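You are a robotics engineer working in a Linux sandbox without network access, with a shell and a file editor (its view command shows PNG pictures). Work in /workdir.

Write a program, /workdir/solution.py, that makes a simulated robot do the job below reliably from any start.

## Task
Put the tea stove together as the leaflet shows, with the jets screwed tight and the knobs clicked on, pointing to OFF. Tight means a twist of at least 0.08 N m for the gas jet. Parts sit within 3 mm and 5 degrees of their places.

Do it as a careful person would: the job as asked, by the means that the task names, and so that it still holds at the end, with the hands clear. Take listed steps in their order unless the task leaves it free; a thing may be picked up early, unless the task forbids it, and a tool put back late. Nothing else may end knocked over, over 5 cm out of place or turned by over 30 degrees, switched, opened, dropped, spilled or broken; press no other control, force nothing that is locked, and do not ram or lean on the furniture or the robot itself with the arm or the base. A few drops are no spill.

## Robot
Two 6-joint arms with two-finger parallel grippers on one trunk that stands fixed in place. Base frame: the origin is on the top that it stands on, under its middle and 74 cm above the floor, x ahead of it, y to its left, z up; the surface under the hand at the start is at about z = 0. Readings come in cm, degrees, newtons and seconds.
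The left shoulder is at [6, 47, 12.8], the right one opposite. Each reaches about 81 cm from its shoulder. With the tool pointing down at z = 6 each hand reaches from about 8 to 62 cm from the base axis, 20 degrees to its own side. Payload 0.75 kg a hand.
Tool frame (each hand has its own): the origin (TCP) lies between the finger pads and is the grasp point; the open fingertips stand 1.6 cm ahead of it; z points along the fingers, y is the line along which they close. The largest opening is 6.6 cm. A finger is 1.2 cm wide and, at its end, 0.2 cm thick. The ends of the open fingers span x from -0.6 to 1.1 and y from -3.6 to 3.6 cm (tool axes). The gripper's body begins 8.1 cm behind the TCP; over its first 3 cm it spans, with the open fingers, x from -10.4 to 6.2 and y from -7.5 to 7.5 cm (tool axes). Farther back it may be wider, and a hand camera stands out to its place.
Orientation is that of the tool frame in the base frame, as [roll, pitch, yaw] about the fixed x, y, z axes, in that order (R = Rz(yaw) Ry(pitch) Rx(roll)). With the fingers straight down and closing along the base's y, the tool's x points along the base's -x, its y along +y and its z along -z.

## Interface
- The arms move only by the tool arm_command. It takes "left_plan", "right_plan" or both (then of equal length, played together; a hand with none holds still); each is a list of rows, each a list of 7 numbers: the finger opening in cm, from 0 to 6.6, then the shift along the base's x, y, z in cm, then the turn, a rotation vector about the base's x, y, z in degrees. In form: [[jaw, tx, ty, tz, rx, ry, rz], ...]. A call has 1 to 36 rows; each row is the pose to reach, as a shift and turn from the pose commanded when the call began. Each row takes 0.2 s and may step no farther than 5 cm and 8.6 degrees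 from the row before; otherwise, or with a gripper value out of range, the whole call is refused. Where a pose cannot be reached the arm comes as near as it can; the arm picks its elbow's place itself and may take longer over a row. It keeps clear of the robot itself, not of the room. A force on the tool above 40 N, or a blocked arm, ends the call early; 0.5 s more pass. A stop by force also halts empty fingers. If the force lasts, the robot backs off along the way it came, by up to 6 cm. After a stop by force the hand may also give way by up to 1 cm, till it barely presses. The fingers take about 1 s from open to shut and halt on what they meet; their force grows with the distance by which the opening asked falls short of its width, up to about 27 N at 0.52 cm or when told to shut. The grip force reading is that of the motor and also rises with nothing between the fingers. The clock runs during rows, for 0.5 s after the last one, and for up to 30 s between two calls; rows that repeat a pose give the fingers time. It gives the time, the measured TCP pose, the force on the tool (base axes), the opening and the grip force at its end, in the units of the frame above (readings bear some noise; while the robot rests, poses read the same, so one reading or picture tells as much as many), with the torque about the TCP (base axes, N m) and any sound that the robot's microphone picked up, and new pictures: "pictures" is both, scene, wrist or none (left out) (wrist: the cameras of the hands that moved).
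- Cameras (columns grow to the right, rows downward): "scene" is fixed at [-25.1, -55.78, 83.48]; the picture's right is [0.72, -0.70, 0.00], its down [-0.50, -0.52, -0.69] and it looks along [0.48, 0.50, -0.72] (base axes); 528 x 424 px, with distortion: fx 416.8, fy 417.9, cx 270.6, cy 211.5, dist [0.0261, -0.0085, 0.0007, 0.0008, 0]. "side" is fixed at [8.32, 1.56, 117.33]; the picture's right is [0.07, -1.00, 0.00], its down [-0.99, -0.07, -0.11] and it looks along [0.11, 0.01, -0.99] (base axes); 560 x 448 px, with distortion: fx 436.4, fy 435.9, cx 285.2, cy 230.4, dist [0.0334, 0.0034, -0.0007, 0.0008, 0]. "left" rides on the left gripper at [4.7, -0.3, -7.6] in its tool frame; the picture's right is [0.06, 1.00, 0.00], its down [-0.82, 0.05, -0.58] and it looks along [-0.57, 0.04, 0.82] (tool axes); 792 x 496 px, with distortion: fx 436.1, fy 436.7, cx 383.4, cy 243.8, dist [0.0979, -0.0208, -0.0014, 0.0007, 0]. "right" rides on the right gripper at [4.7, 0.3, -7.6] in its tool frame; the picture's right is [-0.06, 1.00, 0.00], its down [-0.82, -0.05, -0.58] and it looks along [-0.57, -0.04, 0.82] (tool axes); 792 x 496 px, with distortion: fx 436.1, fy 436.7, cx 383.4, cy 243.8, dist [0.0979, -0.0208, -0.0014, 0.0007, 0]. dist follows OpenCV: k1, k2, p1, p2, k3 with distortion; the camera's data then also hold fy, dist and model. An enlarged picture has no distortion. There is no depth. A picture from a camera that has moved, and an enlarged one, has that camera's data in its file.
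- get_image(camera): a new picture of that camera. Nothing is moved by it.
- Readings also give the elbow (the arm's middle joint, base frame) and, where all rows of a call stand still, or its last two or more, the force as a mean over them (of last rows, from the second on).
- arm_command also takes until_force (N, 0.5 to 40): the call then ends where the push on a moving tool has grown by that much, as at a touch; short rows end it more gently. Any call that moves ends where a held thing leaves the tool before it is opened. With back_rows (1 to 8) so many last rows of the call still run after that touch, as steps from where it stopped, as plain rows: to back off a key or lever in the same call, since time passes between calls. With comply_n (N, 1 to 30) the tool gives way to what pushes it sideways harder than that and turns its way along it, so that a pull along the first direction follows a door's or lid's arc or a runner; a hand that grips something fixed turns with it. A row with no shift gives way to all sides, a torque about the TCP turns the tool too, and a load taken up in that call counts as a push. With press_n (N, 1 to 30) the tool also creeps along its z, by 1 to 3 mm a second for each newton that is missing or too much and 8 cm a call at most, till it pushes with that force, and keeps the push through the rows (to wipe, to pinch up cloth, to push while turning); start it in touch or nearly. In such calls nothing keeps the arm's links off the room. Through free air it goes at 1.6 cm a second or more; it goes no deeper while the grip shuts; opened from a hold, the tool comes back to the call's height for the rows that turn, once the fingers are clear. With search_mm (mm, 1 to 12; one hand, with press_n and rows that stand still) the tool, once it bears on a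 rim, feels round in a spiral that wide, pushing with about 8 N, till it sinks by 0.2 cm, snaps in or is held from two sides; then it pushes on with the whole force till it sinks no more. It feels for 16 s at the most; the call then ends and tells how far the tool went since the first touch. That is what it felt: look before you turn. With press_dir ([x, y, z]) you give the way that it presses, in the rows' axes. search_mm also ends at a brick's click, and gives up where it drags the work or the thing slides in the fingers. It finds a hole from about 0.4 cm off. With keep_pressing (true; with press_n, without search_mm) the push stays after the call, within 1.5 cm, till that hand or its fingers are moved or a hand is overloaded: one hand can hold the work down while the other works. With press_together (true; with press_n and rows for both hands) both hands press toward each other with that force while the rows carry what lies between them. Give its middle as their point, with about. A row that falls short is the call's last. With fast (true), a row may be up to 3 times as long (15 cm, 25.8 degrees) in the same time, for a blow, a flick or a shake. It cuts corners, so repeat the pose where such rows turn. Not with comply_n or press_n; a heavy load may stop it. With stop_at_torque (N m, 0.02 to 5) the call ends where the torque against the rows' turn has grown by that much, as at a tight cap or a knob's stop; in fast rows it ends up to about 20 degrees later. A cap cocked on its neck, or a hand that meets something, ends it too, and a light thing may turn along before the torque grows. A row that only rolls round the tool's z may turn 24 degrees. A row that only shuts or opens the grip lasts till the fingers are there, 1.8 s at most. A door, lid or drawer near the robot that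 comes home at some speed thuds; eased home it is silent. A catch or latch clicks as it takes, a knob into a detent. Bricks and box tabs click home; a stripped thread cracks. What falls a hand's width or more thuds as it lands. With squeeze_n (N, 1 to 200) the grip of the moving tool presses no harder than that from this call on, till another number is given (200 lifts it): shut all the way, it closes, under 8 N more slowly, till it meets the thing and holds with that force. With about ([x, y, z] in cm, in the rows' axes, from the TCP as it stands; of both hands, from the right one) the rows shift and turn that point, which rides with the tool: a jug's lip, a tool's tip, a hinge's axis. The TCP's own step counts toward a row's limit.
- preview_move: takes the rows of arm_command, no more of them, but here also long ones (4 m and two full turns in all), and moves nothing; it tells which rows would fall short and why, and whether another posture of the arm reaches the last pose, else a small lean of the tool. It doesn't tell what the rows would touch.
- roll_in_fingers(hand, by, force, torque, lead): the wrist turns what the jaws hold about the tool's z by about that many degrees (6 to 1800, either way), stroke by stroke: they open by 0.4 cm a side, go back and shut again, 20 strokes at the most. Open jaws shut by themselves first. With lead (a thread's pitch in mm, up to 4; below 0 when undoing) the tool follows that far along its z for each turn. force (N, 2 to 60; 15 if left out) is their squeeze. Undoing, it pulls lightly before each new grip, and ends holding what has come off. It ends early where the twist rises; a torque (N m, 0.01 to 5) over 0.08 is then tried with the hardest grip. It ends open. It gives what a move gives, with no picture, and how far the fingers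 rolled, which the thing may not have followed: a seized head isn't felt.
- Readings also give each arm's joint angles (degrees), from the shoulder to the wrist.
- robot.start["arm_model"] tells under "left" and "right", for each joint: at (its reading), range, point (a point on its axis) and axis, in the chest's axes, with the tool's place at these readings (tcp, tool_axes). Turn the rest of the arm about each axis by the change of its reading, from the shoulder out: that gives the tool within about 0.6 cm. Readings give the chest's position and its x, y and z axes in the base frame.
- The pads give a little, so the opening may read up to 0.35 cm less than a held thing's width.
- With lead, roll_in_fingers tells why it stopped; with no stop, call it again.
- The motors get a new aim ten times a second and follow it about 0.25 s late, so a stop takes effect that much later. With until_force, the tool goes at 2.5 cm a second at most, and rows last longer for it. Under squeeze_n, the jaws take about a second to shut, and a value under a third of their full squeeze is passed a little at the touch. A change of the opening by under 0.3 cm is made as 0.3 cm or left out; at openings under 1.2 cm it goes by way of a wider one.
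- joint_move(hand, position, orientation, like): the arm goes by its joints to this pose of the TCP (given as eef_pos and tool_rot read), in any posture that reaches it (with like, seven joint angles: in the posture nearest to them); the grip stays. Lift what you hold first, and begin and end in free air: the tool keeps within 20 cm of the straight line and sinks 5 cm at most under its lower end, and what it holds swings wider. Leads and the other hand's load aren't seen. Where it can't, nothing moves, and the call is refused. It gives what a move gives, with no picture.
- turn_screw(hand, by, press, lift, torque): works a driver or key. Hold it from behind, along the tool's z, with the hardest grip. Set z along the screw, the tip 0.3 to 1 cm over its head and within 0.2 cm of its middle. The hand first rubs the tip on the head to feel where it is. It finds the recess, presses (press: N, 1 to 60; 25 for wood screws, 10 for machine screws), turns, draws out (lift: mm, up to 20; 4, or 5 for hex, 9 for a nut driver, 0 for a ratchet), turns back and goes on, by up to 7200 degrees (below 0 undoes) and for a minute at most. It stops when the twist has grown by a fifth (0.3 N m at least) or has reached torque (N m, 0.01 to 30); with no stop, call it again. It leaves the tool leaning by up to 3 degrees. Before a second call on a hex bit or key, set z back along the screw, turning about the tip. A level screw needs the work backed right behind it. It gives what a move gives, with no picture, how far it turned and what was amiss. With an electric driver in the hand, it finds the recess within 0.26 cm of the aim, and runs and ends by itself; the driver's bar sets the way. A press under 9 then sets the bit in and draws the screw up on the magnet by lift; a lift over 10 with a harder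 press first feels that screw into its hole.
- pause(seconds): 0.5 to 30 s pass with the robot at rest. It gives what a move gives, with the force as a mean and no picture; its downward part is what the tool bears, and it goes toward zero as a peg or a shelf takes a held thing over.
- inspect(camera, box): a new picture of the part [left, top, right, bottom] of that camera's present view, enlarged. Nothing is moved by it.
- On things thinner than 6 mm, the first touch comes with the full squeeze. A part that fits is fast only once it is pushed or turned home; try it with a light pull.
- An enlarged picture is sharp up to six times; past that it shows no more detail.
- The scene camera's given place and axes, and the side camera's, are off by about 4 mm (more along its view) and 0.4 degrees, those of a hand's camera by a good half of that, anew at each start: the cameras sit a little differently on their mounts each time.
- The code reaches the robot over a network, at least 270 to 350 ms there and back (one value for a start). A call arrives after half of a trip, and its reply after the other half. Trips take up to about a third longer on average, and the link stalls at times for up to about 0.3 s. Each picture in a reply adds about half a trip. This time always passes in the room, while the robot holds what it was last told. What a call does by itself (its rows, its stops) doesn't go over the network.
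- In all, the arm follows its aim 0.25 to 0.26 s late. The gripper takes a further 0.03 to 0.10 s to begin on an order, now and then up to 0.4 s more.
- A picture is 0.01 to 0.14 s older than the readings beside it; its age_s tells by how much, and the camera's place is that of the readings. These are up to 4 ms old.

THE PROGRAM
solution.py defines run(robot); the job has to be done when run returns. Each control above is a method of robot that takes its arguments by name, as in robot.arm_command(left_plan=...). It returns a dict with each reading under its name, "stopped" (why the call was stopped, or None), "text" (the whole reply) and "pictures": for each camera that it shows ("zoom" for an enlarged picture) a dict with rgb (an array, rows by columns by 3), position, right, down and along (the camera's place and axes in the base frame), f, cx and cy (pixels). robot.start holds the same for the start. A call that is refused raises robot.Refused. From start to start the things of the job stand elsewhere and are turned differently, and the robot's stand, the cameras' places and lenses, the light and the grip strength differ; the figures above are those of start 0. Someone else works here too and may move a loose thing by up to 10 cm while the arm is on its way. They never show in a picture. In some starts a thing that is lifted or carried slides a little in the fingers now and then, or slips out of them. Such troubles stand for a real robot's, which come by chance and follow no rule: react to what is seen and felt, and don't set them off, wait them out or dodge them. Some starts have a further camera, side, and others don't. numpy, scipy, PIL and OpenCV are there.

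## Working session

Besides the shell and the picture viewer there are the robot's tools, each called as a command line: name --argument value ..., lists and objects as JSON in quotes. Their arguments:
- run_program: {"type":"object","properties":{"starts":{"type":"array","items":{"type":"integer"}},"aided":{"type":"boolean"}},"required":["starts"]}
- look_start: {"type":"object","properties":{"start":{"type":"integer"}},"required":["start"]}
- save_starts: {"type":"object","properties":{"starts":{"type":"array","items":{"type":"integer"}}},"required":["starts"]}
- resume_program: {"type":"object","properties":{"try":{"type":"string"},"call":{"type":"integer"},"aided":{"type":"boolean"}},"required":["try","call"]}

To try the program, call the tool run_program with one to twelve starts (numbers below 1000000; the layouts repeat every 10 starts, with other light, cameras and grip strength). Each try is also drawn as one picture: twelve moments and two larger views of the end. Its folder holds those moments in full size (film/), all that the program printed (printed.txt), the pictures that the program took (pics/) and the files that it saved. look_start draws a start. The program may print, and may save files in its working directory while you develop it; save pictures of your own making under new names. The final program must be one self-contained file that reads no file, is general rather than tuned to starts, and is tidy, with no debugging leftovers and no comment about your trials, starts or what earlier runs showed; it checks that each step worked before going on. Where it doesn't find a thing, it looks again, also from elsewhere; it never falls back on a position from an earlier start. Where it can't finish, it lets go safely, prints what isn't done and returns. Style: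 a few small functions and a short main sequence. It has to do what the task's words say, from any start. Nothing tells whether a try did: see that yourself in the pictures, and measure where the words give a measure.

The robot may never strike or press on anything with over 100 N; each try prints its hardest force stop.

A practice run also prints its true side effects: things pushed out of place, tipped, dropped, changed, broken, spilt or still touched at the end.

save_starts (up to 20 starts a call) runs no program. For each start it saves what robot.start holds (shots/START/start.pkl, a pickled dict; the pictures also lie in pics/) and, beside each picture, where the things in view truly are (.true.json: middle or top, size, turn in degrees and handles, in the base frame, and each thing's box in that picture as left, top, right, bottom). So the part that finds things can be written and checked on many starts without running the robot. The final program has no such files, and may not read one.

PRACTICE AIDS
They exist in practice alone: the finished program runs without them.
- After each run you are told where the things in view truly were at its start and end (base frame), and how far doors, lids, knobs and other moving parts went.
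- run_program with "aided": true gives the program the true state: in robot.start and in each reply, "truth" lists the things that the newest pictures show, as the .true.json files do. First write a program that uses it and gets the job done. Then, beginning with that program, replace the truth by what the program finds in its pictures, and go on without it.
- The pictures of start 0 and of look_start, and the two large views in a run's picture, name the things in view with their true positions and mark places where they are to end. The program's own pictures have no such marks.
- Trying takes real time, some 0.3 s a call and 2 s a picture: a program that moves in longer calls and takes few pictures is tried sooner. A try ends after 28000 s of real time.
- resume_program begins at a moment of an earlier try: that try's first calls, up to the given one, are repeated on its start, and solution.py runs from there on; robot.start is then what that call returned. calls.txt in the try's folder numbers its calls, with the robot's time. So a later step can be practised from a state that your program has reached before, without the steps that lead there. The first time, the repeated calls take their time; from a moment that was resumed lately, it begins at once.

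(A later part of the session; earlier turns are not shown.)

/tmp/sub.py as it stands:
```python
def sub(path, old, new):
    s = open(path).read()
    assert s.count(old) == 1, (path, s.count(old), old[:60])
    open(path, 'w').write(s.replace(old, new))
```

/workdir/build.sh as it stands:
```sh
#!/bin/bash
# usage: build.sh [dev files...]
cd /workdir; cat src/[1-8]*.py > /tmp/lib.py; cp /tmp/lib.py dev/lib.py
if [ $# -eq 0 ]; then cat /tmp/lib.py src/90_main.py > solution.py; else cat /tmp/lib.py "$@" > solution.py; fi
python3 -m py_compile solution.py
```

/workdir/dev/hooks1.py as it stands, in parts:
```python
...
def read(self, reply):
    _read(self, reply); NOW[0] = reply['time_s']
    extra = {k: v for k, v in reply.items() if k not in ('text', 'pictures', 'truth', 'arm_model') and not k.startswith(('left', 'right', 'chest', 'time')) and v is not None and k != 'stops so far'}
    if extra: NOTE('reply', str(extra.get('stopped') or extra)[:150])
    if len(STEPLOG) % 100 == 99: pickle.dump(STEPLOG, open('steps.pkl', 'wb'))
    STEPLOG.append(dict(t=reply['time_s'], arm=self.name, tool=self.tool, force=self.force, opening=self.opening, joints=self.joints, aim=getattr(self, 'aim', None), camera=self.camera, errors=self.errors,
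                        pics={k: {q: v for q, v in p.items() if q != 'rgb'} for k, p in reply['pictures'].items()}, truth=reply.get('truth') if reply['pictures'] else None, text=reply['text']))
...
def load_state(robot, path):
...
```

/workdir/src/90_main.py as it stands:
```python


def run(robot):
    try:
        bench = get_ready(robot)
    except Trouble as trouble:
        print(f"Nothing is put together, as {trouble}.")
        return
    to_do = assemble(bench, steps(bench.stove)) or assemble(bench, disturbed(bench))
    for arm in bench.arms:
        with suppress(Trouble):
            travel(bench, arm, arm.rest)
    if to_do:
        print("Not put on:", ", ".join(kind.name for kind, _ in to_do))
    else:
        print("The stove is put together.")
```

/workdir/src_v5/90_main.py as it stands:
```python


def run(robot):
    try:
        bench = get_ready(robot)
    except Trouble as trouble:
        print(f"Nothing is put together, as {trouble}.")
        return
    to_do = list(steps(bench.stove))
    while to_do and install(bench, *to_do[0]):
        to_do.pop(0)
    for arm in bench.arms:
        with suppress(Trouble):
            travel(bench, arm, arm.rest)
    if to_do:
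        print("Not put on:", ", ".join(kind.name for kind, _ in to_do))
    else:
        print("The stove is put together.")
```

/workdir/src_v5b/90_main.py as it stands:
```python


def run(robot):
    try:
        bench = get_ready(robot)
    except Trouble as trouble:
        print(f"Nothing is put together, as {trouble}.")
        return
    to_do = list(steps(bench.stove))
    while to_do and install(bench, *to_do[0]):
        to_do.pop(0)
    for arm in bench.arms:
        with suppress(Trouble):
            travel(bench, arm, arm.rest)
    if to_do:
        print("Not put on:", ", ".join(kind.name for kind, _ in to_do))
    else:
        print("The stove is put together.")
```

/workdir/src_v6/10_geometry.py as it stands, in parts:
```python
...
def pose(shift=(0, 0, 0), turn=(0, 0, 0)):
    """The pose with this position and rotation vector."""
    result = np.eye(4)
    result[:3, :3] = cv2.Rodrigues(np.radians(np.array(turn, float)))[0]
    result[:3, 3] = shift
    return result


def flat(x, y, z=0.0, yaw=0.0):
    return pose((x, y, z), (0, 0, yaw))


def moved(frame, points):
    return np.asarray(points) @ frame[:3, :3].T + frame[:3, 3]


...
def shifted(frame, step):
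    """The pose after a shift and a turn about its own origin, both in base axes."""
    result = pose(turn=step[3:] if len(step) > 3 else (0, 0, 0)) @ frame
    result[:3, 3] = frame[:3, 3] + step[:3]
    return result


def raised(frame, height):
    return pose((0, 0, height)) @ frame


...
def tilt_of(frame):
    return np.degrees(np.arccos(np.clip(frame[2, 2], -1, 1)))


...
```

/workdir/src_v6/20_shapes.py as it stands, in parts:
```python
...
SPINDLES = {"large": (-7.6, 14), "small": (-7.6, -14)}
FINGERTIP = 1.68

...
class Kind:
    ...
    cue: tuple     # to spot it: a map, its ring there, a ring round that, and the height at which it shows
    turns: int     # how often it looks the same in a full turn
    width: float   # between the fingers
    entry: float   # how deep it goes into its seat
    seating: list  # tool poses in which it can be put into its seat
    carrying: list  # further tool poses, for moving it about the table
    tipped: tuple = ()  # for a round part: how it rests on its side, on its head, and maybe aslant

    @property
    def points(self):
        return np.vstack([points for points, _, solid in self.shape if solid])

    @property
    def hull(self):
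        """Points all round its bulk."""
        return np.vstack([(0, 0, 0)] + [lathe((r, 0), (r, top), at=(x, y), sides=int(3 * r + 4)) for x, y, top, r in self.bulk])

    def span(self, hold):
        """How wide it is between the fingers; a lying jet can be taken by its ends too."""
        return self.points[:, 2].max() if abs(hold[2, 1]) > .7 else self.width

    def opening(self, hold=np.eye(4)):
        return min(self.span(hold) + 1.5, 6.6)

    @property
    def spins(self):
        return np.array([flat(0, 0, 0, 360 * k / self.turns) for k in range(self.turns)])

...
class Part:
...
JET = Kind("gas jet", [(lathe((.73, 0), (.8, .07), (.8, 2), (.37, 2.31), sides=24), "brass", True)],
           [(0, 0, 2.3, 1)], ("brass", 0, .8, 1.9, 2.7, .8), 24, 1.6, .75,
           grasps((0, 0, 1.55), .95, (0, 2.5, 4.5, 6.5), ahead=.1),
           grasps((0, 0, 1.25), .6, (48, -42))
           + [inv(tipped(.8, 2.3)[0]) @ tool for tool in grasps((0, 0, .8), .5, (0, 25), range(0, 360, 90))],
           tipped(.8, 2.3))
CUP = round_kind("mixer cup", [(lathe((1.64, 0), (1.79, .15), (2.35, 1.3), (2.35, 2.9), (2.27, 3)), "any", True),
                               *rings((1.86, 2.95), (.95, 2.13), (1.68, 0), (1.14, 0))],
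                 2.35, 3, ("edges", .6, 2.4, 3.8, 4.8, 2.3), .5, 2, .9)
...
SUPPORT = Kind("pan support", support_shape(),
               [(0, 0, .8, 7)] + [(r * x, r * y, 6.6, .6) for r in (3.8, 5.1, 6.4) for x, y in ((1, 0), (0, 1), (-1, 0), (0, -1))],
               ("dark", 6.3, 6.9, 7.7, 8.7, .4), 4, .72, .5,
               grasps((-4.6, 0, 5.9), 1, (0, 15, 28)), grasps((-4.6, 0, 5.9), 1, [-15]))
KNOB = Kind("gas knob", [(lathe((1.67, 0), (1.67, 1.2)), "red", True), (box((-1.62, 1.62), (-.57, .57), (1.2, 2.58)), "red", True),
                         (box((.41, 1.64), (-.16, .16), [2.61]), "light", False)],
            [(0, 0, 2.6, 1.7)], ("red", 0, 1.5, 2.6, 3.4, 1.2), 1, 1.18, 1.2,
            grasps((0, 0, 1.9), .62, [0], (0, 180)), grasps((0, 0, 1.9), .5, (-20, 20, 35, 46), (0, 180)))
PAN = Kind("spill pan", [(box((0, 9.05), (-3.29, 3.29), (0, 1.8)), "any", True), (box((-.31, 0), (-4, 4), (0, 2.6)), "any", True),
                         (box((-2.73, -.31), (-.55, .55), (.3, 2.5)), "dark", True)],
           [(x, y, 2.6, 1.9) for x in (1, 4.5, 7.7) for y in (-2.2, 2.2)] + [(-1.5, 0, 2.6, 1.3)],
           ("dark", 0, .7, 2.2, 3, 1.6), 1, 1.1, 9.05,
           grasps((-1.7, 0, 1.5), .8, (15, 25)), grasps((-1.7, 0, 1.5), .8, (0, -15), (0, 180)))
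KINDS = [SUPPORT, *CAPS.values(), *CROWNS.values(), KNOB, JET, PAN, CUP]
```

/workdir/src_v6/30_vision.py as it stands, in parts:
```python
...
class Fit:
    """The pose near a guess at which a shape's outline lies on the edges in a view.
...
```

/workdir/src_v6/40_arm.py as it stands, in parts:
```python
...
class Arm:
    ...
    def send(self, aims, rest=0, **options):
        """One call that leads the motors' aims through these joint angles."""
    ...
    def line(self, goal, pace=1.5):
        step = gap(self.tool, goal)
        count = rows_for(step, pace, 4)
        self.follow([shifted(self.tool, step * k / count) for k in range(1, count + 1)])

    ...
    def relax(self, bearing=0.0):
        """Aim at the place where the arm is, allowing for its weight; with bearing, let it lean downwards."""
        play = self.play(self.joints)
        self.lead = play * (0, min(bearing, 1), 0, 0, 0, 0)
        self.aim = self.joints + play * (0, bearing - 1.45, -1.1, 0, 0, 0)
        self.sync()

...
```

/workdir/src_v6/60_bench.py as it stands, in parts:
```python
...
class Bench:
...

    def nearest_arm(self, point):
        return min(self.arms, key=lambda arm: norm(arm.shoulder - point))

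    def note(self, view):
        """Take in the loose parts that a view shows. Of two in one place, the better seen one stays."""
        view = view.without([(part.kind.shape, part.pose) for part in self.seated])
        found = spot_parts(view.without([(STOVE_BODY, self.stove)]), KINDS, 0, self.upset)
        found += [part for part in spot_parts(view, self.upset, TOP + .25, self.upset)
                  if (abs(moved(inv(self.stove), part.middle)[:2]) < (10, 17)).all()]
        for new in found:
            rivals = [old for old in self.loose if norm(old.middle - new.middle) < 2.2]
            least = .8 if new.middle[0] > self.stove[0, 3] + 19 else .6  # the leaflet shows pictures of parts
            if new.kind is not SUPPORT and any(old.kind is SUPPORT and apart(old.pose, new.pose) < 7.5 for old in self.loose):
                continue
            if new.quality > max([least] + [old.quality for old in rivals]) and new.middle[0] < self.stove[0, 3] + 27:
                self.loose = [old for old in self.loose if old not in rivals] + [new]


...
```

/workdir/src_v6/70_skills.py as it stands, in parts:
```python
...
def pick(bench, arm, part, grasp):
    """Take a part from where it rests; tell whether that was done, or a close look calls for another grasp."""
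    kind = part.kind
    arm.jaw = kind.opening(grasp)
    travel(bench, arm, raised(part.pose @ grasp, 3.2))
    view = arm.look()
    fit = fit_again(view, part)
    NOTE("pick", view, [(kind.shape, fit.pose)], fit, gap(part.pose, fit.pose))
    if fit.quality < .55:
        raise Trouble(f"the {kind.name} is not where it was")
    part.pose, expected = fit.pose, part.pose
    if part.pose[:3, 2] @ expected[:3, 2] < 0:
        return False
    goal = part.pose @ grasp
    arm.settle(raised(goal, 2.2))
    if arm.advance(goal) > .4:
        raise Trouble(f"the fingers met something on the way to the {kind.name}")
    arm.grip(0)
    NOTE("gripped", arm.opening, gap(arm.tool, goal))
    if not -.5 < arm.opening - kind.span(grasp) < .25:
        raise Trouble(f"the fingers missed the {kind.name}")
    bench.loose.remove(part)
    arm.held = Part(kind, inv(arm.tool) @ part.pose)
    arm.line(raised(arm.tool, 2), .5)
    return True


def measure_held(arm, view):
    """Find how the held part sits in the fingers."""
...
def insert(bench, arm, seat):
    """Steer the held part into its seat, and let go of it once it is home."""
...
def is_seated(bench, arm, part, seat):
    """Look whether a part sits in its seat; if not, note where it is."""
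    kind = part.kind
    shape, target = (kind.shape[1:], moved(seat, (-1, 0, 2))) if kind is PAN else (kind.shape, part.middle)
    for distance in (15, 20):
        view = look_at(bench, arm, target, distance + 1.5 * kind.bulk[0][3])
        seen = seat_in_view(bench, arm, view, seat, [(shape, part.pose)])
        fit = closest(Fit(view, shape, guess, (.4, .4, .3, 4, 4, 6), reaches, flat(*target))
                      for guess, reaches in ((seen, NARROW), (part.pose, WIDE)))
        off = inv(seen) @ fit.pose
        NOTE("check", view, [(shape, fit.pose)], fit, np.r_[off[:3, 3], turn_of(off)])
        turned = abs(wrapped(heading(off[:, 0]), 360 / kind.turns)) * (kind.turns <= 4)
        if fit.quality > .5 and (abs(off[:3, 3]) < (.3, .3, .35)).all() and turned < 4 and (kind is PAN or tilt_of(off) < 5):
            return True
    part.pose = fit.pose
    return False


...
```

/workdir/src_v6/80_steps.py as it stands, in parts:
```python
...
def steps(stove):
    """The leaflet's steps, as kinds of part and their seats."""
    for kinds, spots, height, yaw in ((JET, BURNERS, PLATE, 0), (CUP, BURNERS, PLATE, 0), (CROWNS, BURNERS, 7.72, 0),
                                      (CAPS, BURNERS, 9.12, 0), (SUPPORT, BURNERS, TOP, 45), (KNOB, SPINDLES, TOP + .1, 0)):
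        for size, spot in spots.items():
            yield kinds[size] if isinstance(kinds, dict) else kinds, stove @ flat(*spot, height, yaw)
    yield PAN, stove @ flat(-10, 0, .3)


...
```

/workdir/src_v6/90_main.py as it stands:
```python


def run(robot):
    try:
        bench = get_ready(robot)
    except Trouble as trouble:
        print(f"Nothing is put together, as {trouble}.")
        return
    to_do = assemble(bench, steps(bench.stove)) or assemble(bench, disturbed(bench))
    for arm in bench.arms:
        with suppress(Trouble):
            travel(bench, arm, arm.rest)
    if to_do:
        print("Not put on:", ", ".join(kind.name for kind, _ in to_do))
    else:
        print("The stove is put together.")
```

```bash
cd /workdir; cat > /tmp/e.py <<'EOF'
import sys; sys.path.insert(0,'/tmp')
from sub import sub
sub('src/70_skills.py','''    shape, target = (kind.shape[1:], moved(seat, (-1, 0, 2))) if kind is PAN else (kind.shape, part.middle)
''','''    shape, target, spread = kind.shape, part.middle, (.4, .4, .3, 4, 4, 6)
    if kind is PAN:  # only its front shows, and the slot keeps it level
        shape, target, spread = shape[1:], moved(seat, (-1, 0, 2)), (.4, .4, .05, .5, .5, 6)
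''')
sub('src/70_skills.py','''Fit(view, shape, guess, (.4, .4, .3, 4, 4, 6), reaches, flat(*target))''','''Fit(view, shape, guess, spread, reaches, flat(*target))''')
sub('src/70_skills.py','''turned < 4 and (kind is PAN or tilt_of(off) < 5):''','''turned < 4 and tilt_of(off) < 5:''')
sub('src/70_skills.py','''    arm.held = Part(kind, inv(arm.tool) @ part.pose)
    arm.line(raised(arm.tool, 2), .5)
''','''    arm.held = Part(kind, inv(arm.tool) @ part.pose)
    depth, side, _ = moved(inv(bench.stove @ SLOT) @ part.pose, (kind.entry, 0, 0))
    if kind is PAN and 0 < depth < kind.entry + 1 and abs(side) < 1:  # it has to come out of its slot first
        arm.line(shifted(arm.tool, -(depth + 1) * part.pose[:3, 0]), .4)
    arm.line(raised(arm.tool, 2), .5)
''')
sub('src/80_steps.py','stove @ flat(-10, 0, .3)','stove @ SLOT')
sub('src/20_shapes.py','FINGERTIP = 1.68','SLOT = flat(-10.1, 0, .3)\nFINGERTIP = 1.68')
EOF
python3 /tmp/e.py; for s in 50 51 52 53 54 55 56 57 58 59; do f=runs/045_start$s/notes.txt; echo "== $s plans $(grep -c ' plan ' $f) checks $(grep -c ' check ' $f) search $(grep -c ' search ' $f) strokes $(grep -c ' stroke ' $f) again $(grep -c ' again ' $f) seen $(grep -c ' seen ' $f) held $(grep -c ' held ' $f)"; grep -E " stroke " $f | awk '{printf "%s%s ", int($3), ($4=="True"?"T":"")} END {print ""}'; grep -E " (pick|held|check) .* q0\.[0-6]" $f | cut -c1-100 | head -6; done
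```

```text
== 50 plans 25 checks 13 search 2 strokes 9 again 0 seen 39 held 46
162 309 309 309 20T 148 309 309 303T 
 924.3 pick #56 q0.03 n201 s1.00 [ 0.98 -0.37  0.07 -0.   -0.    1.85]
1538.2 pick #108 q0.65 n312 s0.59 [ 0.01  0.    0.02  0.06  0.   -0.02]
1584.1 check #114 q0.66 n311 s0.94 [-0.04 -0.01  0.02 -0.33  0.24  0.09]
1635.9 held #119 q0.67 n298 s0.41 [ 0.24  0.    0.23 -0.23  3.46 -0.09]
2068.9 check #152 q0.66 n312 s0.92 [-0.03 -0.01  0.06 -0.28  0.16  0.07]
== 51 plans 21 checks 13 search 3 strokes 9 again 0 seen 36 held 39
155 309 308 309 12T 148 309 309 285T 
 337.8 pick #24 q0.00 n46 s1.00 [-0.52 -0.37  0.12 -0.    0.   -0.  ]
1498.7 held #107 q0.67 n316 s0.44 [0.02 0.07 0.01 0.24 0.14 0.48]
== 52 plans 21 checks 13 search 3 strokes 9 again 0 seen 36 held 39
147 309 309 308 11T 159 309 309 307T 
1026.9 pick #60 q0.04 n132 s0.65 [-0.85  0.42  0.1  -0.01  0.   -0.47]
1453.1 check #102 q0.63 n335 s0.90 [-0.07 -0.02  0.02 -0.82 -0.11 -0.03]
== 53 plans 20 checks 13 search 3 strokes 9 again 2 seen 38 held 38
161 309 309 294T 148 309 309 307 7T 
 344.1 pick #24 q0.00 n42 s1.00 [ 0.87  0.2   0.13  0.   -0.    0.  ]
1493.2 check #109 q0.63 n331 s0.91 [ -0.04   0.08   0.07  -0.31  -0.92 -89.84]
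== 54 plans 17 checks 13 search 2 strokes 10 again 0 seen 35 held 34
160 309 309 308 13T 147 309 309 308 12T 
1195.1 held #85 q0.66 n68 s0.69 [ 0.01 -0.   -0.01 -0.17  0.08 -0.02]
1334.4 held #101 q0.69 n309 s0.48 [ 0.08 -0.    0.07 -0.02  0.85 -0.05]
1685.8 check #132 q0.66 n309 s0.94 [-0.05 -0.09  0.09 -0.41  0.22  0.56]
== 55 plans 21 checks 13 search 3 strokes 8 again 0 seen 35 held 38
164 309 309 286T 163 309 309 304T 
1428.9 held #91 q0.67 n74 s0.72 [ 0.01  0.   -0.01 -0.13  0.05  0.07]
1544.4 pick #104 q0.69 n299 s0.57 [-0.02  0.02 -0.01 -0.17 -0.08 -0.07]
1576.3 held #107 q0.68 n299 s0.43 [ 0.12  0.    0.1  -0.13  1.04 -0.14]
1599.0 check #110 q0.69 n316 s0.97 [ 0.12 -0.02  0.01 -0.2  -0.65 -0.06]
1998.8 check #140 q0.61 n330 s0.88 [ 0.14  0.04 -0.05 -0.41 -1.03 -0.07]
2005.1 check #142 q0.67 n307 s0.94 [ 0.1   0.01  0.04 -0.35 -0.53 -0.15]
== 56 plans 20 checks 13 search 2 strokes 10 again 1 seen 35 held 38
151 309 309 309 84 17T 147 309 309 303T 
1434.2 held #99 q0.69 n302 s0.45 [ 0.01  0.    0.01 -0.01  0.06  0.03]
1454.8 check #102 q0.69 n312 s0.92 [ 0.02 -0.1   0.03 -0.4   0.48 -0.27]
1499.3 held #105 q0.62 n328 s0.43 [-0.   -0.18 -0.02  0.45 -0.26  0.  ]
1502.3 held #107 q0.63 n323 s0.43 [ 0.01 -0.    0.    0.13  0.21  0.08]
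1518.6 check #110 q0.66 n326 s0.89 [ 0.01  0.08 -0.03 -0.35 -0.79 -0.21]
1756.2 held #130 q0.21 n19 s0.09 [-0.76 -0.48 -0.33 -0.01 15.97  0.06]
== 57 plans 19 checks 13 search 2 strokes 10 again 1 seen 36 held 37
162 309 309 308 10T 158 309 309 308 69T 
1403.3 pick #96 q0.66 n262 s0.38 [0.07 0.01 0.1  0.38 0.27 0.19]
1445.5 check #102 q0.66 n323 s0.81 [-0.02  0.01  0.06 -0.81 -0.18 -0.22]
1798.0 check #137 q0.62 n336 s0.86 [-0.   -0.03  0.01 -0.64 -0.13 -0.08]
== 58 plans 20 checks 13 search 3 strokes 9 again 0 seen 36 held 42
154 309 309 308 9T 149 308 309 304T 
1526.0 check #110 q0.67 n305 s0.92 [-0.03 -0.09  0.08 -0.36  0.34  0.15]
1571.8 held #113 q0.67 n319 s0.43 [ 0.05 -0.12  0.02  0.84  0.41 -0.33]
1576.0 held #115 q0.68 n315 s0.43 [ 0.   -0.01  0.   -0.06  0.05 -0.07]
1596.2 check #118 q0.68 n332 s0.91 [ 0.13  0.03 -0.01 -0.35 -0.75 -0.26]
1944.4 check #146 q0.67 n308 s0.94 [-0.05 -0.09  0.14 -0.37  0.16  0.16]
== 59 plans 22 checks 12 search 3 strokes 9 again 5 seen 131 held 38
107 309 309 309 34T 153 309 309 296T 
1337.9 pick #84 q0.05 n215 s1.00 [ 0.01  0.51  0.03  0.    0.   -0.14]
1749.6 held #124 q0.64 n75 s0.73 [-0.01  0.    0.02 -0.02 -0.34  0.46]
1842.4 check #135 q0.69 n330 s0.83 [ 0.04 -0.02  0.05 -0.83 -0.16 -0.2 ]
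1893.6 held #140 q0.67 n322 s0.44 [ 0.29 -0.    0.24 -0.04  4.3  -0.01]
2271.2 pick #172 q0.55 n121 s0.68 [-0.08 -0.02 -0.22  0.02 -0.02 -0.23]
```

```bash
cd /workdir; for s in 50 57 58; do f=runs/045_start$s/notes.txt; grep -B3 -A7 "RETRY.*left the tool" $f | grep -v -E " (stove|reply) |adv" | cut -c1-150; echo; done; cat dev/slips.py | head -30
```

```text
1014.0 gripped 5.65 [ 0.   -0.03  0.05 -0.62 -0.24  0.25]
1018.1 RETRY the right arm stopped: stopped in row 4 (right hand): the held thing left the tool; the commanded pose is now the measured one
1027.9 seen #67 2.2s large flame crown 7.7,-32.1,0.8 t0 q0.91; mixer cup -12.2,-29.4,2.3 t89 q0.69
1027.9 plan large flame crown right [  7.7  -32.08   0.75] [83.04 15.15  1.71 29.09  0.08 41.99  0.03] [ 37. -40.   0.]
1038.3 pick #68 q0.98 n157 s1.00 [-0.01  0.07  0.18  0.09 -0.22 -2.18]
1047.1 gripped 5.74 [-0.02 -0.03  0.02 -0.77  0.18  0.37]
1063.9 held #69 q0.95 n183 s0.84 [ 0.04 -0.06 -0.05  0.49 -0.42  0.37]
--
1193.7 gripped 4.29 [-0.11  0.22  0.16 -0.12 -0.24  0.06]
1197.8 RETRY the right arm stopped: stopped in row 3 (right hand): the held thing left the tool; the commanded pose is now the measured one
1222.4 seen #79 3.4s small flame crown 8.3,12.4,1.2 t0 q0.90
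1222.4 plan small flame crown right [ 8.27 12.45  1.18] [ 87.29  58.79   2.76 -22.87  -0.03 -12.01   0.  ] seat
1247.1 pick #80 q0.90 n140 s1.00 [ 0.1   0.14 -0.02 -0.32  0.25  0.06]
1260.2 gripped 4.29 [-0.01  0.02 -0.08 -0.7   0.26 -0.25]
1270.9 held #81 q0.85 n136 s0.82 [-0.01 -0.03  0.04  0.11 -0.18 -0.  ]
--
1514.5 gripped 0.77 [ 0.11 -0.11  0.14 -0.18 -0.27  0.05]
1516.9 RETRY the left arm stopped: stopped in row 5 (left hand): the held thing left the tool; the commanded pose is now the measured one
1527.4 seen #107 3.0s pan support 34.1,33.3,3.5 t0 q0.88; mixer cup 33.9,18.9,2.2 t64 q0.71
1527.4 plan pan support left [34.12 33.35  3.47] [-19.69  30.18   6.76 -78.22  -0.17   0.02  -0.  ] seat
1538.2 pick #108 q0.65 n312 s0.59 [ 0.01  0.    0.02  0.06  0.   -0.02]
1549.3 gripped 0.77 [ 0.1  -0.08  0.02  0.24 -0.37 -0.24]
1562.0 held #109 q0.82 n301 s0.43 [ 1.04 -0.11  0.77  0.33  9.8  -0.02]

1245.2 gripped 5.43 [-0.16 -0.06 -0.03  0.38  0.41 -0.47]
1249.7 RETRY the left arm stopped: stopped in row 4 (left hand): the held thing left the tool; the commanded pose is now the measured one
1260.7 seen #79 1.0s large burner cap 34.0,50.4,0.8 t0 q1.00
1260.7 plan large burner cap left [34.   50.4   0.76] [  4.01  28.47   2.27  42.72   0.01 -23.98  -0.  ] seat
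1269.5 pick #80 q1.00 n74 s0.65 [ 0.03  0.07  0.09 -0.17  0.07 -0.61]
1281.5 gripped 5.51 [ 0.04 -0.01  0.09 -0.26  0.42  0.33]
1295.4 held #81 q0.92 n98 s0.78 [-0.01  0.07 -0.    0.    1.04 -0.36]

 410.5 gripped 1.48 [-0.02 -0.13 -0.04 -0.2   0.4  -0.45]
 412.9 RETRY the left arm stopped: stopped in row 5 (left hand): the held thing left the tool; the commanded pose is now the measured one
 425.1 seen #27 1.1s gas jet 36.6,43.9,0.7 t90 q1.00
 425.1 plan gas jet left [36.59 43.95  0.67] [ -0.57  29.38   1.45 121.35  -0.    42.01  -0.  ] [37. 40.  0.]
 439.3 pick #28 q1.00 n40 s1.00 [-0.   -0.05 -0.09  0.02  0.   -0.89]
 452.7 gripped 1.45 [ 0.06 -0.   -0.06 -0.15 -0.22 -0.3 ]
 474.7 held #29 q1.00 n28 s0.51 [ 0.11  0.08 -0.15  0.01 -0.16  0.81]

import pickle,glob,re,sys,numpy as np
np.set_printoptions(precision=1,suppress=True)
for f in sorted(sum((glob.glob('/workdir/runs/%s*/steps.pkl'%r) for r in sys.argv[1:]),[])):
    S=pickle.load(open(f,'rb')); N=open(f.replace('steps.pkl','notes.txt')).read().split('\n')
    for i,s in enumerate(S):
        if 'left the tool' in s['text']:
            pl=[l for l in N if ' plan ' in l and float(l.split()[0])<s['t']]
            g=[l for l in N if ' gripped ' in l and float(l.split()[0])<s['t']]
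            if not g or s['t']-float(g[-1].split()[0])>30: continue
            print(f.split('/')[-2],'%.0f'%s['t'],len(g),' '.join(pl[-1].split()[2:5]),'dt %.1f'%(s['t']-float(g[-1].split()[0])),S[i-2]['tool'][:3,3],S[i-1]['tool'][:3,3],s['tool'][:3,3],re.findall(r'row \d+',s['text']),re.findall(r'heard.*',s['text']), '%.2f'%s['opening'])
    for l in N:
        m=re.search(r'held #\d+ q(\S+) .*\[(.*)\]',l)
        if m:
            v=np.array(m.group(2).split(),float)
            if (np.linalg.norm(v[3:])>4.5 or np.linalg.norm(v[:3])>.5) and float(m.group(1))>.45 and '034' not in f and '030' not in f:
                pl=[q for q in N if ' plan ' in q and float(q.split()[0])<float(l.split()[0])]
                print('   slide',f.split('/')[-2],l.split()[0],' '.join(pl[-1].split()[2:5]),m.group(1),v)
```

```bash
cd /workdir; python3 - <<'EOF'
import pickle
for s in (50,53,56,57,59):
    S=pickle.load(open(f'runs/045_start{s}/steps.pkl','rb'))
    out=[]
    for x in S:
        t=x['text']
        if 'torque' in t.split('\n')[0] or 'twist' in t:
            a=x['arm']; out.append([l.split(': ')[1] for l in t.split('\n') if l.startswith(a+'_wrist_torque')][0])
    print(s,out)
print(t if not out else [x['text'] for x in S if 'torque' in x['text'].split('\n')[0]][-1][:900])
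EOF
```

```text
50 []
53 []
56 []
57 []
59 []
time_s: 3047.0
left_eef_pos: [25.99, 46.89, 29.67]
left_tool_rot: [-179.1, -3.0, 177.3]
left_wrist_force: [0.3, -0.4, -1.4]
left_wrist_torque: [-0.06, -0.17, -0.07]
left_width: 6.59
left_grasp_force: 0.0
left_joint angles: [-0.4, -26.5, 0.0, 102.4, 0.8, 107.2, -2.9]
left_elbow: [-1.99, 46.92, 42.29]
right_eef_pos: [26.24, -47.17, 29.66]
right_tool_rot: [-178.3, 1.2, 179.0]
right_wrist_force: [-4.2, 0.5, -6.8]
right_wrist_torque: [-0.09, -0.33, 0.02]
right_width: 6.59
right_grasp_force: 0.1
right_joint angles: [1.3, -28.6, 0.0, 103.9, -1.8, 103.7, 1.8]
right_elbow: [-3.2, -47.21, 41.99]
right joints allow a turn about the tool's z of: [170.0, -170.0]
chest position: [0.01, 0.01, 12.79]
chest axes: [[1.0, 0.0, 0.0], [0.0, 1.0, 0.0], [0.0, 0.0, 1.0]]
stops so far: 2, the hardest at 40 N
```

```bash
cd /workdir; python3 - <<'EOF'
import pickle
for s in range(50,60):
    S=pickle.load(open(f'runs/045_start{s}/steps.pkl','rb'))
    out=[]
    for x in S:
        t=x['text']
        st=[l for l in t.split('\n') if 'stopped' in l and 'left the tool' not in l and 'N m' in l]
        if st:
            a=x['arm']; out.append(eval([l.split(': ')[1] for l in t.split('\n') if l.startswith(a+'_wrist_torque')][0])[2]); last=st[0]
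    print(s,out)
print(last)
EOF
grep -h "twist" runs/045_start5[036]/notes.txt | grep True | cut -c1-80
```

```text
50 []
51 []
52 []
53 []
54 []
55 []
56 []
57 []
58 []
59 []
 584.3   twist -137.11 1.45 True
 586.4   twist -134.50 1.43 True
 828.7   twist 143.73 1.47 True
 831.0   twist 148.20 1.45 True
 617.0   twist 136.51 1.45 True
 619.3   twist 138.97 1.47 True
 878.7   twist 153.17 1.44 True
 890.2   twist -151.08 1.47 True
 892.4   twist -147.98 1.48 True
 562.4   twist -140.11 1.44 True
 585.6   twist -146.42 1.44 True
 587.9   twist -137.14 1.44 True
 858.0   twist 147.43 1.44 True
 860.2   twist 148.15 1.44 TrueTraceback (most recent call last):
  File "<stdin>", line 11, in <module>
NameError: name 'last' is not defined. Did you mean: 'list'?
```

```bash
cd /workdir; python3 - <<'EOF'
import pickle
for s in range(50,60):
    S=pickle.load(open(f'runs/045_start{s}/steps.pkl','rb'))
    out=[]
    for x in S:
        t=x['text']
        st=[l for l in t.split('\n') if 'stopped' in l and 'torque' in l]
        if st:
            a=x['arm']; out.append(eval([l.split(': ')[1] for l in t.split('\n') if l.startswith(a+'_wrist_torque')][0])[2]); last=st[0]
    print(s,out)
print(last)
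EOF
```

```text
50 [-0.06, -0.1, -0.15, -0.14]
51 [-0.06, -0.07, -0.14, -0.09]
52 [-0.1, -0.1, -0.1, -0.1]
53 [-0.12, -0.1, -0.02, -0.16, -0.07]
54 [-0.08, -0.11, -0.02, -0.13, -0.07]
55 [-0.18, -0.17, -0.09, -0.14]
56 [-0.16, -0.1, -0.13, -0.06, -0.03]
57 [0.01, -0.13, -0.08, -0.12, -0.1]
58 [-0.08, -0.07, -0.16, -0.14]
59 [-0.13, -0.13, 0.02, 0.06]
stopped in row 2 (right hand): the torque grew by the amount asked; the commanded pose is now the measured one
```

```bash
cd /workdir/dev; grep -l "torque" *.py; for f in $(grep -l "torque" x*.py exp.py j*.py t*.py e*.py 2>/dev/null | sort -u); do echo "--- $f"; grep -n "torque" $f | cut -c1-220 | head -4; done; grep -n "" ../runs/045_start59/calls.txt | awk -F: '$1>655 && $1<668' | cut -c1-160
```

```text
lib.py
show.py
t1.py
t5.py
x1.py
x2.py
--- t1.py
9:        T=np.array(eval(re.search(name+r'_wrist_torque: (\[.*?\])',s['text']).group(1)))
--- t5.py
10:        r=l['r']; F=np.r_[r[name+'_wrist_force'],r[name+'_wrist_torque']]
--- x1.py
5:        r = arm.reply; print(tag, '%.1f %.1f' % (arm.aim[5], arm.joints[5]), r['left_wrist_torque'][2], r['left_grasp_force'], r['text'].split('chest axes')[1].split('\n', 1)[-1].replace('\n', ' | ') if '\n' in r['text
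--- x2.py
1:def torques(self):
4:    return -np.r_[levers[:3] @ self.force, axes[3:] @ self.reply[self.name + "_wrist_torque"]]
7:    step, joints, lead, aim, tau = gap(self.tool, goal), self.joints, self.lead, self.aim, torques(self)
12:    if MODE[0] >= 2: book = lead + (torques(self) - tau) / (5, 3, 3.3, .6, 1.4, .5)
656:656 1211.8 s joint_move
657:657 1215.6 s arm_command
658:658 1216.6 s arm_command
659:659 1218.2 s arm_command
660:660 1219.3 s joint_move
661:661 1220.3 s joint_move
662:662 1229.9 s arm_command
663:663 1231.0 s joint_move
664:664 1232.3 s arm_command
665:665 1233.9 s arm_command
666:666 1236.0 s arm_command
667:667 1241.4 s arm_command
```

```bash
cd /workdir; cat > dev/tq.py <<'EOF'
LAST = 13
def run(robot):
    bench, k = load_state(robot, '/workdir/runs/045_start59/state_829.6.pkl')
    arm = bench.arms[1]; arm.jaw = 0
    arm.relax(1.3)
    base = arm.aim.copy()
    def step(angle, pic=True):
        aim = base.copy(); aim[5] += angle * arm.clockwise
        arm.send([aim], rest=2, **({'pictures': 'wrist'} if pic else {}))
        jets = [(round(t['middle'][1]), t.get('turn', t.get('turned'))) if False else t for t in (arm.reply.get('truth') or []) if 'jet' in str(t.get('name'))]
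        jets = [{q: v for q, v in t.items() if 'turn' in q} for t in jets if abs(t['middle'][1] + 13.5) < 1]
        print('%.0f rolled %.1f Tz %.3f w %.2f' % (angle, arm.rolled, arm.reply['right_wrist_torque'][2], arm.opening), jets)
    for a in (0, 2, 4, 6, 9, 12, 15, 18, 22, 26, 30, 20, 10): step(a)
EOF
./build.sh dev/hooks1.py dev/tq.py
```

```text
(no output)
```

resume_program --try "045_start59" --call 664 --aided true

```text
start 59: the program crashed; ended at 1235 s after 2 calls; force stops 0; side effects: stove jet large is still touched; picture: runs/046_start59/film.png
truly, at the start (base frame, cm): pan support middle [44.5, 30.7, 3.3], turned 18.0 degrees; mixer cup middle [29.1, 39.5, 1.5], turned -51.0 degrees; large flame crown middle [30.5, -54.3, 1.0], turned 144.0 degrees; large burner cap middle [40.3, 45.8, 0.9], turned -97.0 degrees; pan support middle [50.6, -35.4, 3.3], turned 155.0 degrees; mixer cup middle [53.0, -16.7, 1.5], turned -167.0 degrees; small flame crown middle [25.4, 1.9, 1.0], turned 1.0 degrees; small burner cap middle [31.5, -30.3, 0.9], turned -86.0 degrees; spill pan middle [18.7, -31.3, 1.3], turned 100.0 degrees; gas jet middle [25.2, -3.7, 0.8], turned 137.0 degrees; gas knob middle [16.5, 1.2, 1.3], turned -78.0 degrees; gas jet middle [34.2, -36.7, 0.8], turned 5.0 degrees; gas knob middle [21.3, -12.1, 1.3], turned -74.0 degrees; leaflet middle [71.7, 7.3, 13.3], turned -97.0 degrees
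truly, at the end (base frame, cm): pan support middle [44.5, 30.7, 3.3], turned 18.0 degrees; mixer cup middle [29.1, 39.5, 1.5], turned -51.0 degrees; large flame crown middle [30.5, -54.3, 1.0], turned 144.0 degrees; large burner cap middle [40.3, 45.8, 0.9], turned -97.0 degrees; pan support middle [50.6, -35.4, 3.3], turned 155.0 degrees; mixer cup middle [53.0, -16.7, 1.5], turned -167.0 degrees; small flame crown middle [25.4, 1.9, 1.0], turned 1.0 degrees; small burner cap middle [31.5, -30.3, 0.9], turned -86.0 degrees; spill pan middle [18.7, -31.3, 1.3], turned 100.0 degrees; gas jet middle [41.9, -13.5, 6.7], turned 134.0 degrees; gas knob middle [16.5, 1.2, 1.3], turned -78.0 degrees; gas jet middle [41.9, 3.5, 6.7], turned -91.0 degrees; gas knob middle [21.3, -12.1, 1.3], turned -74.0 degrees; leaflet middle [71.7, 7.3, 13.3], turned -97.0 degrees
Traceback (most recent call last):
  File "solution.py", line 1478, in run
    for a in (0, 2, 4, 6, 9, 12, 15, 18, 22, 26, 30, 20, 10): step(a)
                                                              ~~~~^^^
  File "solution.py", line 1476, in step
    jets = [{q: v for q, v in t.items() if 'turn' in q} for t in jets if abs(t['middle'][1] + 13.5) < 1]
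                                                                             ~^^^^^^^^^^
KeyError: 'middle'
```

```bash
cd /workdir; f=$(ls start0/pics/*.true.json shots/*/pics/*.true.json 2>/dev/null | head -1); python3 -c "
import json,sys; d=json.load(open('$f')); d=d if isinstance(d,list) else d.get('things',d); print([t for t in d if 'jet' in str(t)][:1])"; python3 - <<'EOF'
import re
s=open('/workdir/dev/tq.py').read()
a=s.index("        jets = [(round"); b=s.index("        print('%.0f")
s=s[:a]+"        jets = [[v for q, v in t.items() if 'turn' in q] for t in (arm.reply.get('truth') or []) if 'jet' in str(t)]\n"+s[b:]
open('/workdir/dev/tq.py','w').write(s)
EOF
./build.sh dev/hooks1.py dev/tq.py
```

```text
[{'name': 'gas jet', 'centre': [15.0, 6.9, 0.8], 'size': [1.6, 1.6, 2.3], 'yaw': 169.0, 'tilt': 90, 'foot_top_z': [0.0, 1.6]}]
```

resume_program --try "045_start59" --call 664 --aided true

```text
start 59: the program ran to its end; ended at 1254 s after 14 calls; force stops 0; side effects: stove jet large is still touched; picture: runs/047_start59/film.png
truly, at the start (base frame, cm): pan support middle [44.5, 30.7, 3.3], turned 18.0 degrees; mixer cup middle [29.1, 39.5, 1.5], turned -51.0 degrees; large flame crown middle [30.5, -54.3, 1.0], turned 144.0 degrees; large burner cap middle [40.3, 45.8, 0.9], turned -97.0 degrees; pan support middle [50.6, -35.4, 3.3], turned 155.0 degrees; mixer cup middle [53.0, -16.7, 1.5], turned -167.0 degrees; small flame crown middle [25.4, 1.9, 1.0], turned 1.0 degrees; small burner cap middle [31.5, -30.3, 0.9], turned -86.0 degrees; spill pan middle [18.7, -31.3, 1.3], turned 100.0 degrees; gas jet middle [25.2, -3.7, 0.8], turned 137.0 degrees; gas knob middle [16.5, 1.2, 1.3], turned -78.0 degrees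; gas jet middle [34.2, -36.7, 0.8], turned 5.0 degrees; gas knob middle [21.3, -12.1, 1.3], turned -74.0 degrees; leaflet middle [71.7, 7.3, 13.3], turned -97.0 degrees
truly, at the end (base frame, cm): pan support middle [44.5, 30.7, 3.3], turned 18.0 degrees; mixer cup middle [29.1, 39.5, 1.5], turned -51.0 degrees; large flame crown middle [30.5, -54.3, 1.0], turned 144.0 degrees; large burner cap middle [40.3, 45.8, 0.9], turned -97.0 degrees; pan support middle [50.6, -35.4, 3.3], turned 155.0 degrees; mixer cup middle [53.0, -16.7, 1.5], turned -167.0 degrees; small flame crown middle [25.4, 1.9, 1.0], turned 1.0 degrees; small burner cap middle [31.5, -30.3, 0.9], turned -86.0 degrees; spill pan middle [18.7, -31.3, 1.3], turned 100.0 degrees; gas jet middle [41.9, -13.5, 6.7], turned 149.0 degrees; gas knob middle [16.5, 1.2, 1.3], turned -78.0 degrees; gas jet middle [41.9, 3.5, 6.7], turned -91.0 degrees; gas knob middle [21.3, -12.1, 1.3], turned -74.0 degrees; leaflet middle [71.7, 7.3, 13.3], turned -97.0 degrees
0 rolled 141.3 Tz 0.120 w 1.45 [[], []]
2 rolled 141.9 Tz 0.250 w 1.45 [[], []]
4 rolled 144.1 Tz 0.220 w 1.47 [[], []]
6 rolled 146.2 Tz 0.150 w 1.47 [[], []]
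9 rolled 149.4 Tz 0.200 w 1.47 [[], []]
12 rolled 152.5 Tz 0.200 w 1.49 [[], []]
15 rolled 155.8 Tz 0.140 w 1.49 [[], []]
18 rolled 158.8 Tz 0.060 w 1.49 [[], []]
22 rolled 163.3 Tz 0.030 w 1.47 [[], []]
26 rolled 167.1 Tz 0.080 w 1.47 [[], []]
30 rolled 170.9 Tz 0.110 w 1.47 [[], []]
20 rolled 162.8 Tz -0.170 w 1.47 [[], []]
10 rolled 152.9 Tz -0.130 w 1.47 [[], []]
```

```bash
cd /workdir; sed -i "s/\[\[v for q, v in t.items() if 'turn' in q\] for t/[t['yaw'] for t/" dev/tq.py; ./build.sh dev/hooks1.py dev/tq.py
```

```text
(no output)
```

resume_program --try "045_start59" --call 664 --aided true

```text
start 59: the program ran to its end; ended at 1254 s after 14 calls; force stops 0; side effects: stove jet large is still touched; picture: runs/048_start59/film.png
truly, at the start (base frame, cm): pan support middle [44.5, 30.7, 3.3], turned 18.0 degrees; mixer cup middle [29.1, 39.5, 1.5], turned -51.0 degrees; large flame crown middle [30.5, -54.3, 1.0], turned 144.0 degrees; large burner cap middle [40.3, 45.8, 0.9], turned -97.0 degrees; pan support middle [50.6, -35.4, 3.3], turned 155.0 degrees; mixer cup middle [53.0, -16.7, 1.5], turned -167.0 degrees; small flame crown middle [25.4, 1.9, 1.0], turned 1.0 degrees; small burner cap middle [31.5, -30.3, 0.9], turned -86.0 degrees; spill pan middle [18.7, -31.3, 1.3], turned 100.0 degrees; gas jet middle [25.2, -3.7, 0.8], turned 137.0 degrees; gas knob middle [16.5, 1.2, 1.3], turned -78.0 degrees; gas jet middle [34.2, -36.7, 0.8], turned 5.0 degrees; gas knob middle [21.3, -12.1, 1.3], turned -74.0 degrees; leaflet middle [71.7, 7.3, 13.3], turned -97.0 degrees
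truly, at the end (base frame, cm): pan support middle [44.5, 30.7, 3.3], turned 18.0 degrees; mixer cup middle [29.1, 39.5, 1.5], turned -51.0 degrees; large flame crown middle [30.5, -54.3, 1.0], turned 144.0 degrees; large burner cap middle [40.3, 45.8, 0.9], turned -97.0 degrees; pan support middle [50.6, -35.4, 3.3], turned 155.0 degrees; mixer cup middle [53.0, -16.7, 1.5], turned -167.0 degrees; small flame crown middle [25.4, 1.9, 1.0], turned 1.0 degrees; small burner cap middle [31.5, -30.3, 0.9], turned -86.0 degrees; spill pan middle [18.7, -31.3, 1.3], turned 100.0 degrees; gas jet middle [41.9, -13.5, 6.7], turned 150.0 degrees; gas knob middle [16.5, 1.2, 1.3], turned -78.0 degrees; gas jet middle [41.9, 3.5, 6.7], turned -91.0 degrees; gas knob middle [21.3, -12.1, 1.3], turned -74.0 degrees; leaflet middle [71.7, 7.3, 13.3], turned -97.0 degrees
0 rolled 141.3 Tz 0.120 w 1.45 [134.0, -91.0]
2 rolled 141.9 Tz 0.250 w 1.45 [134.0, -91.0]
4 rolled 144.1 Tz 0.220 w 1.47 [134.0, -91.0]
6 rolled 146.3 Tz 0.150 w 1.47 [134.0, -91.0]
9 rolled 149.3 Tz 0.200 w 1.47 [134.0, -91.0]
12 rolled 152.6 Tz 0.200 w 1.49 [134.0, -91.0]
15 rolled 155.8 Tz 0.140 w 1.49 [134.0, -91.0]
18 rolled 159.2 Tz 0.060 w 1.49 [134.0, -91.0]
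22 rolled 163.3 Tz 0.040 w 1.47 [134.0, -91.0]
26 rolled 166.8 Tz 0.120 w 1.47 [134.0, -91.0]
30 rolled 170.7 Tz 0.090 w 1.47 [134.0, -91.0]
20 rolled 162.6 Tz -0.140 w 1.47 [140.0, -91.0]
10 rolled 152.4 Tz -0.110 w 1.47 [150.0, -91.0]
```

```bash
cd /workdir; cat > /tmp/e.py <<'EOF'
import sys; sys.path.insert(0,'/tmp')
from sub import sub
sub('src/60_bench.py','''    def nearest_arm(self, point):''','''    @property
    def missing(self):
        """The kinds of part of which one is still loose."""
        seated = [part.kind for part in self.seated]
        return [kind for kind in KINDS if seated.count(kind) < 1 + (kind in PAIRS)]

    def mark_seated(self, part, seat):
        self.seated.append(Part(part.kind, seat))
        self.loose = [other for other in self.loose if other is not part and other.kind in self.missing]
        self.upset &= set(self.missing)

    def nearest_arm(self, point):''')
sub('src/60_bench.py','self.stove)]), KINDS, 0, self.upset)','self.stove)]), self.missing, 0, self.upset)')
sub('src/70_skills.py','''                bench.loose.remove(part)
                bench.seated.append(Part(kind, seat))
''','''                bench.mark_seated(part, seat)
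''')
sub('src/20_shapes.py','KNOB, JET, PAN, CUP]\n','KNOB, JET, PAN, CUP]\nPAIRS = {JET, CUP, SUPPORT, KNOB}\n')
EOF
python3 /tmp/e.py; echo "LAST = 13" > dev/all.py; ./build.sh dev/hooks1.py dev/all.py
```

```text
(no output)
```

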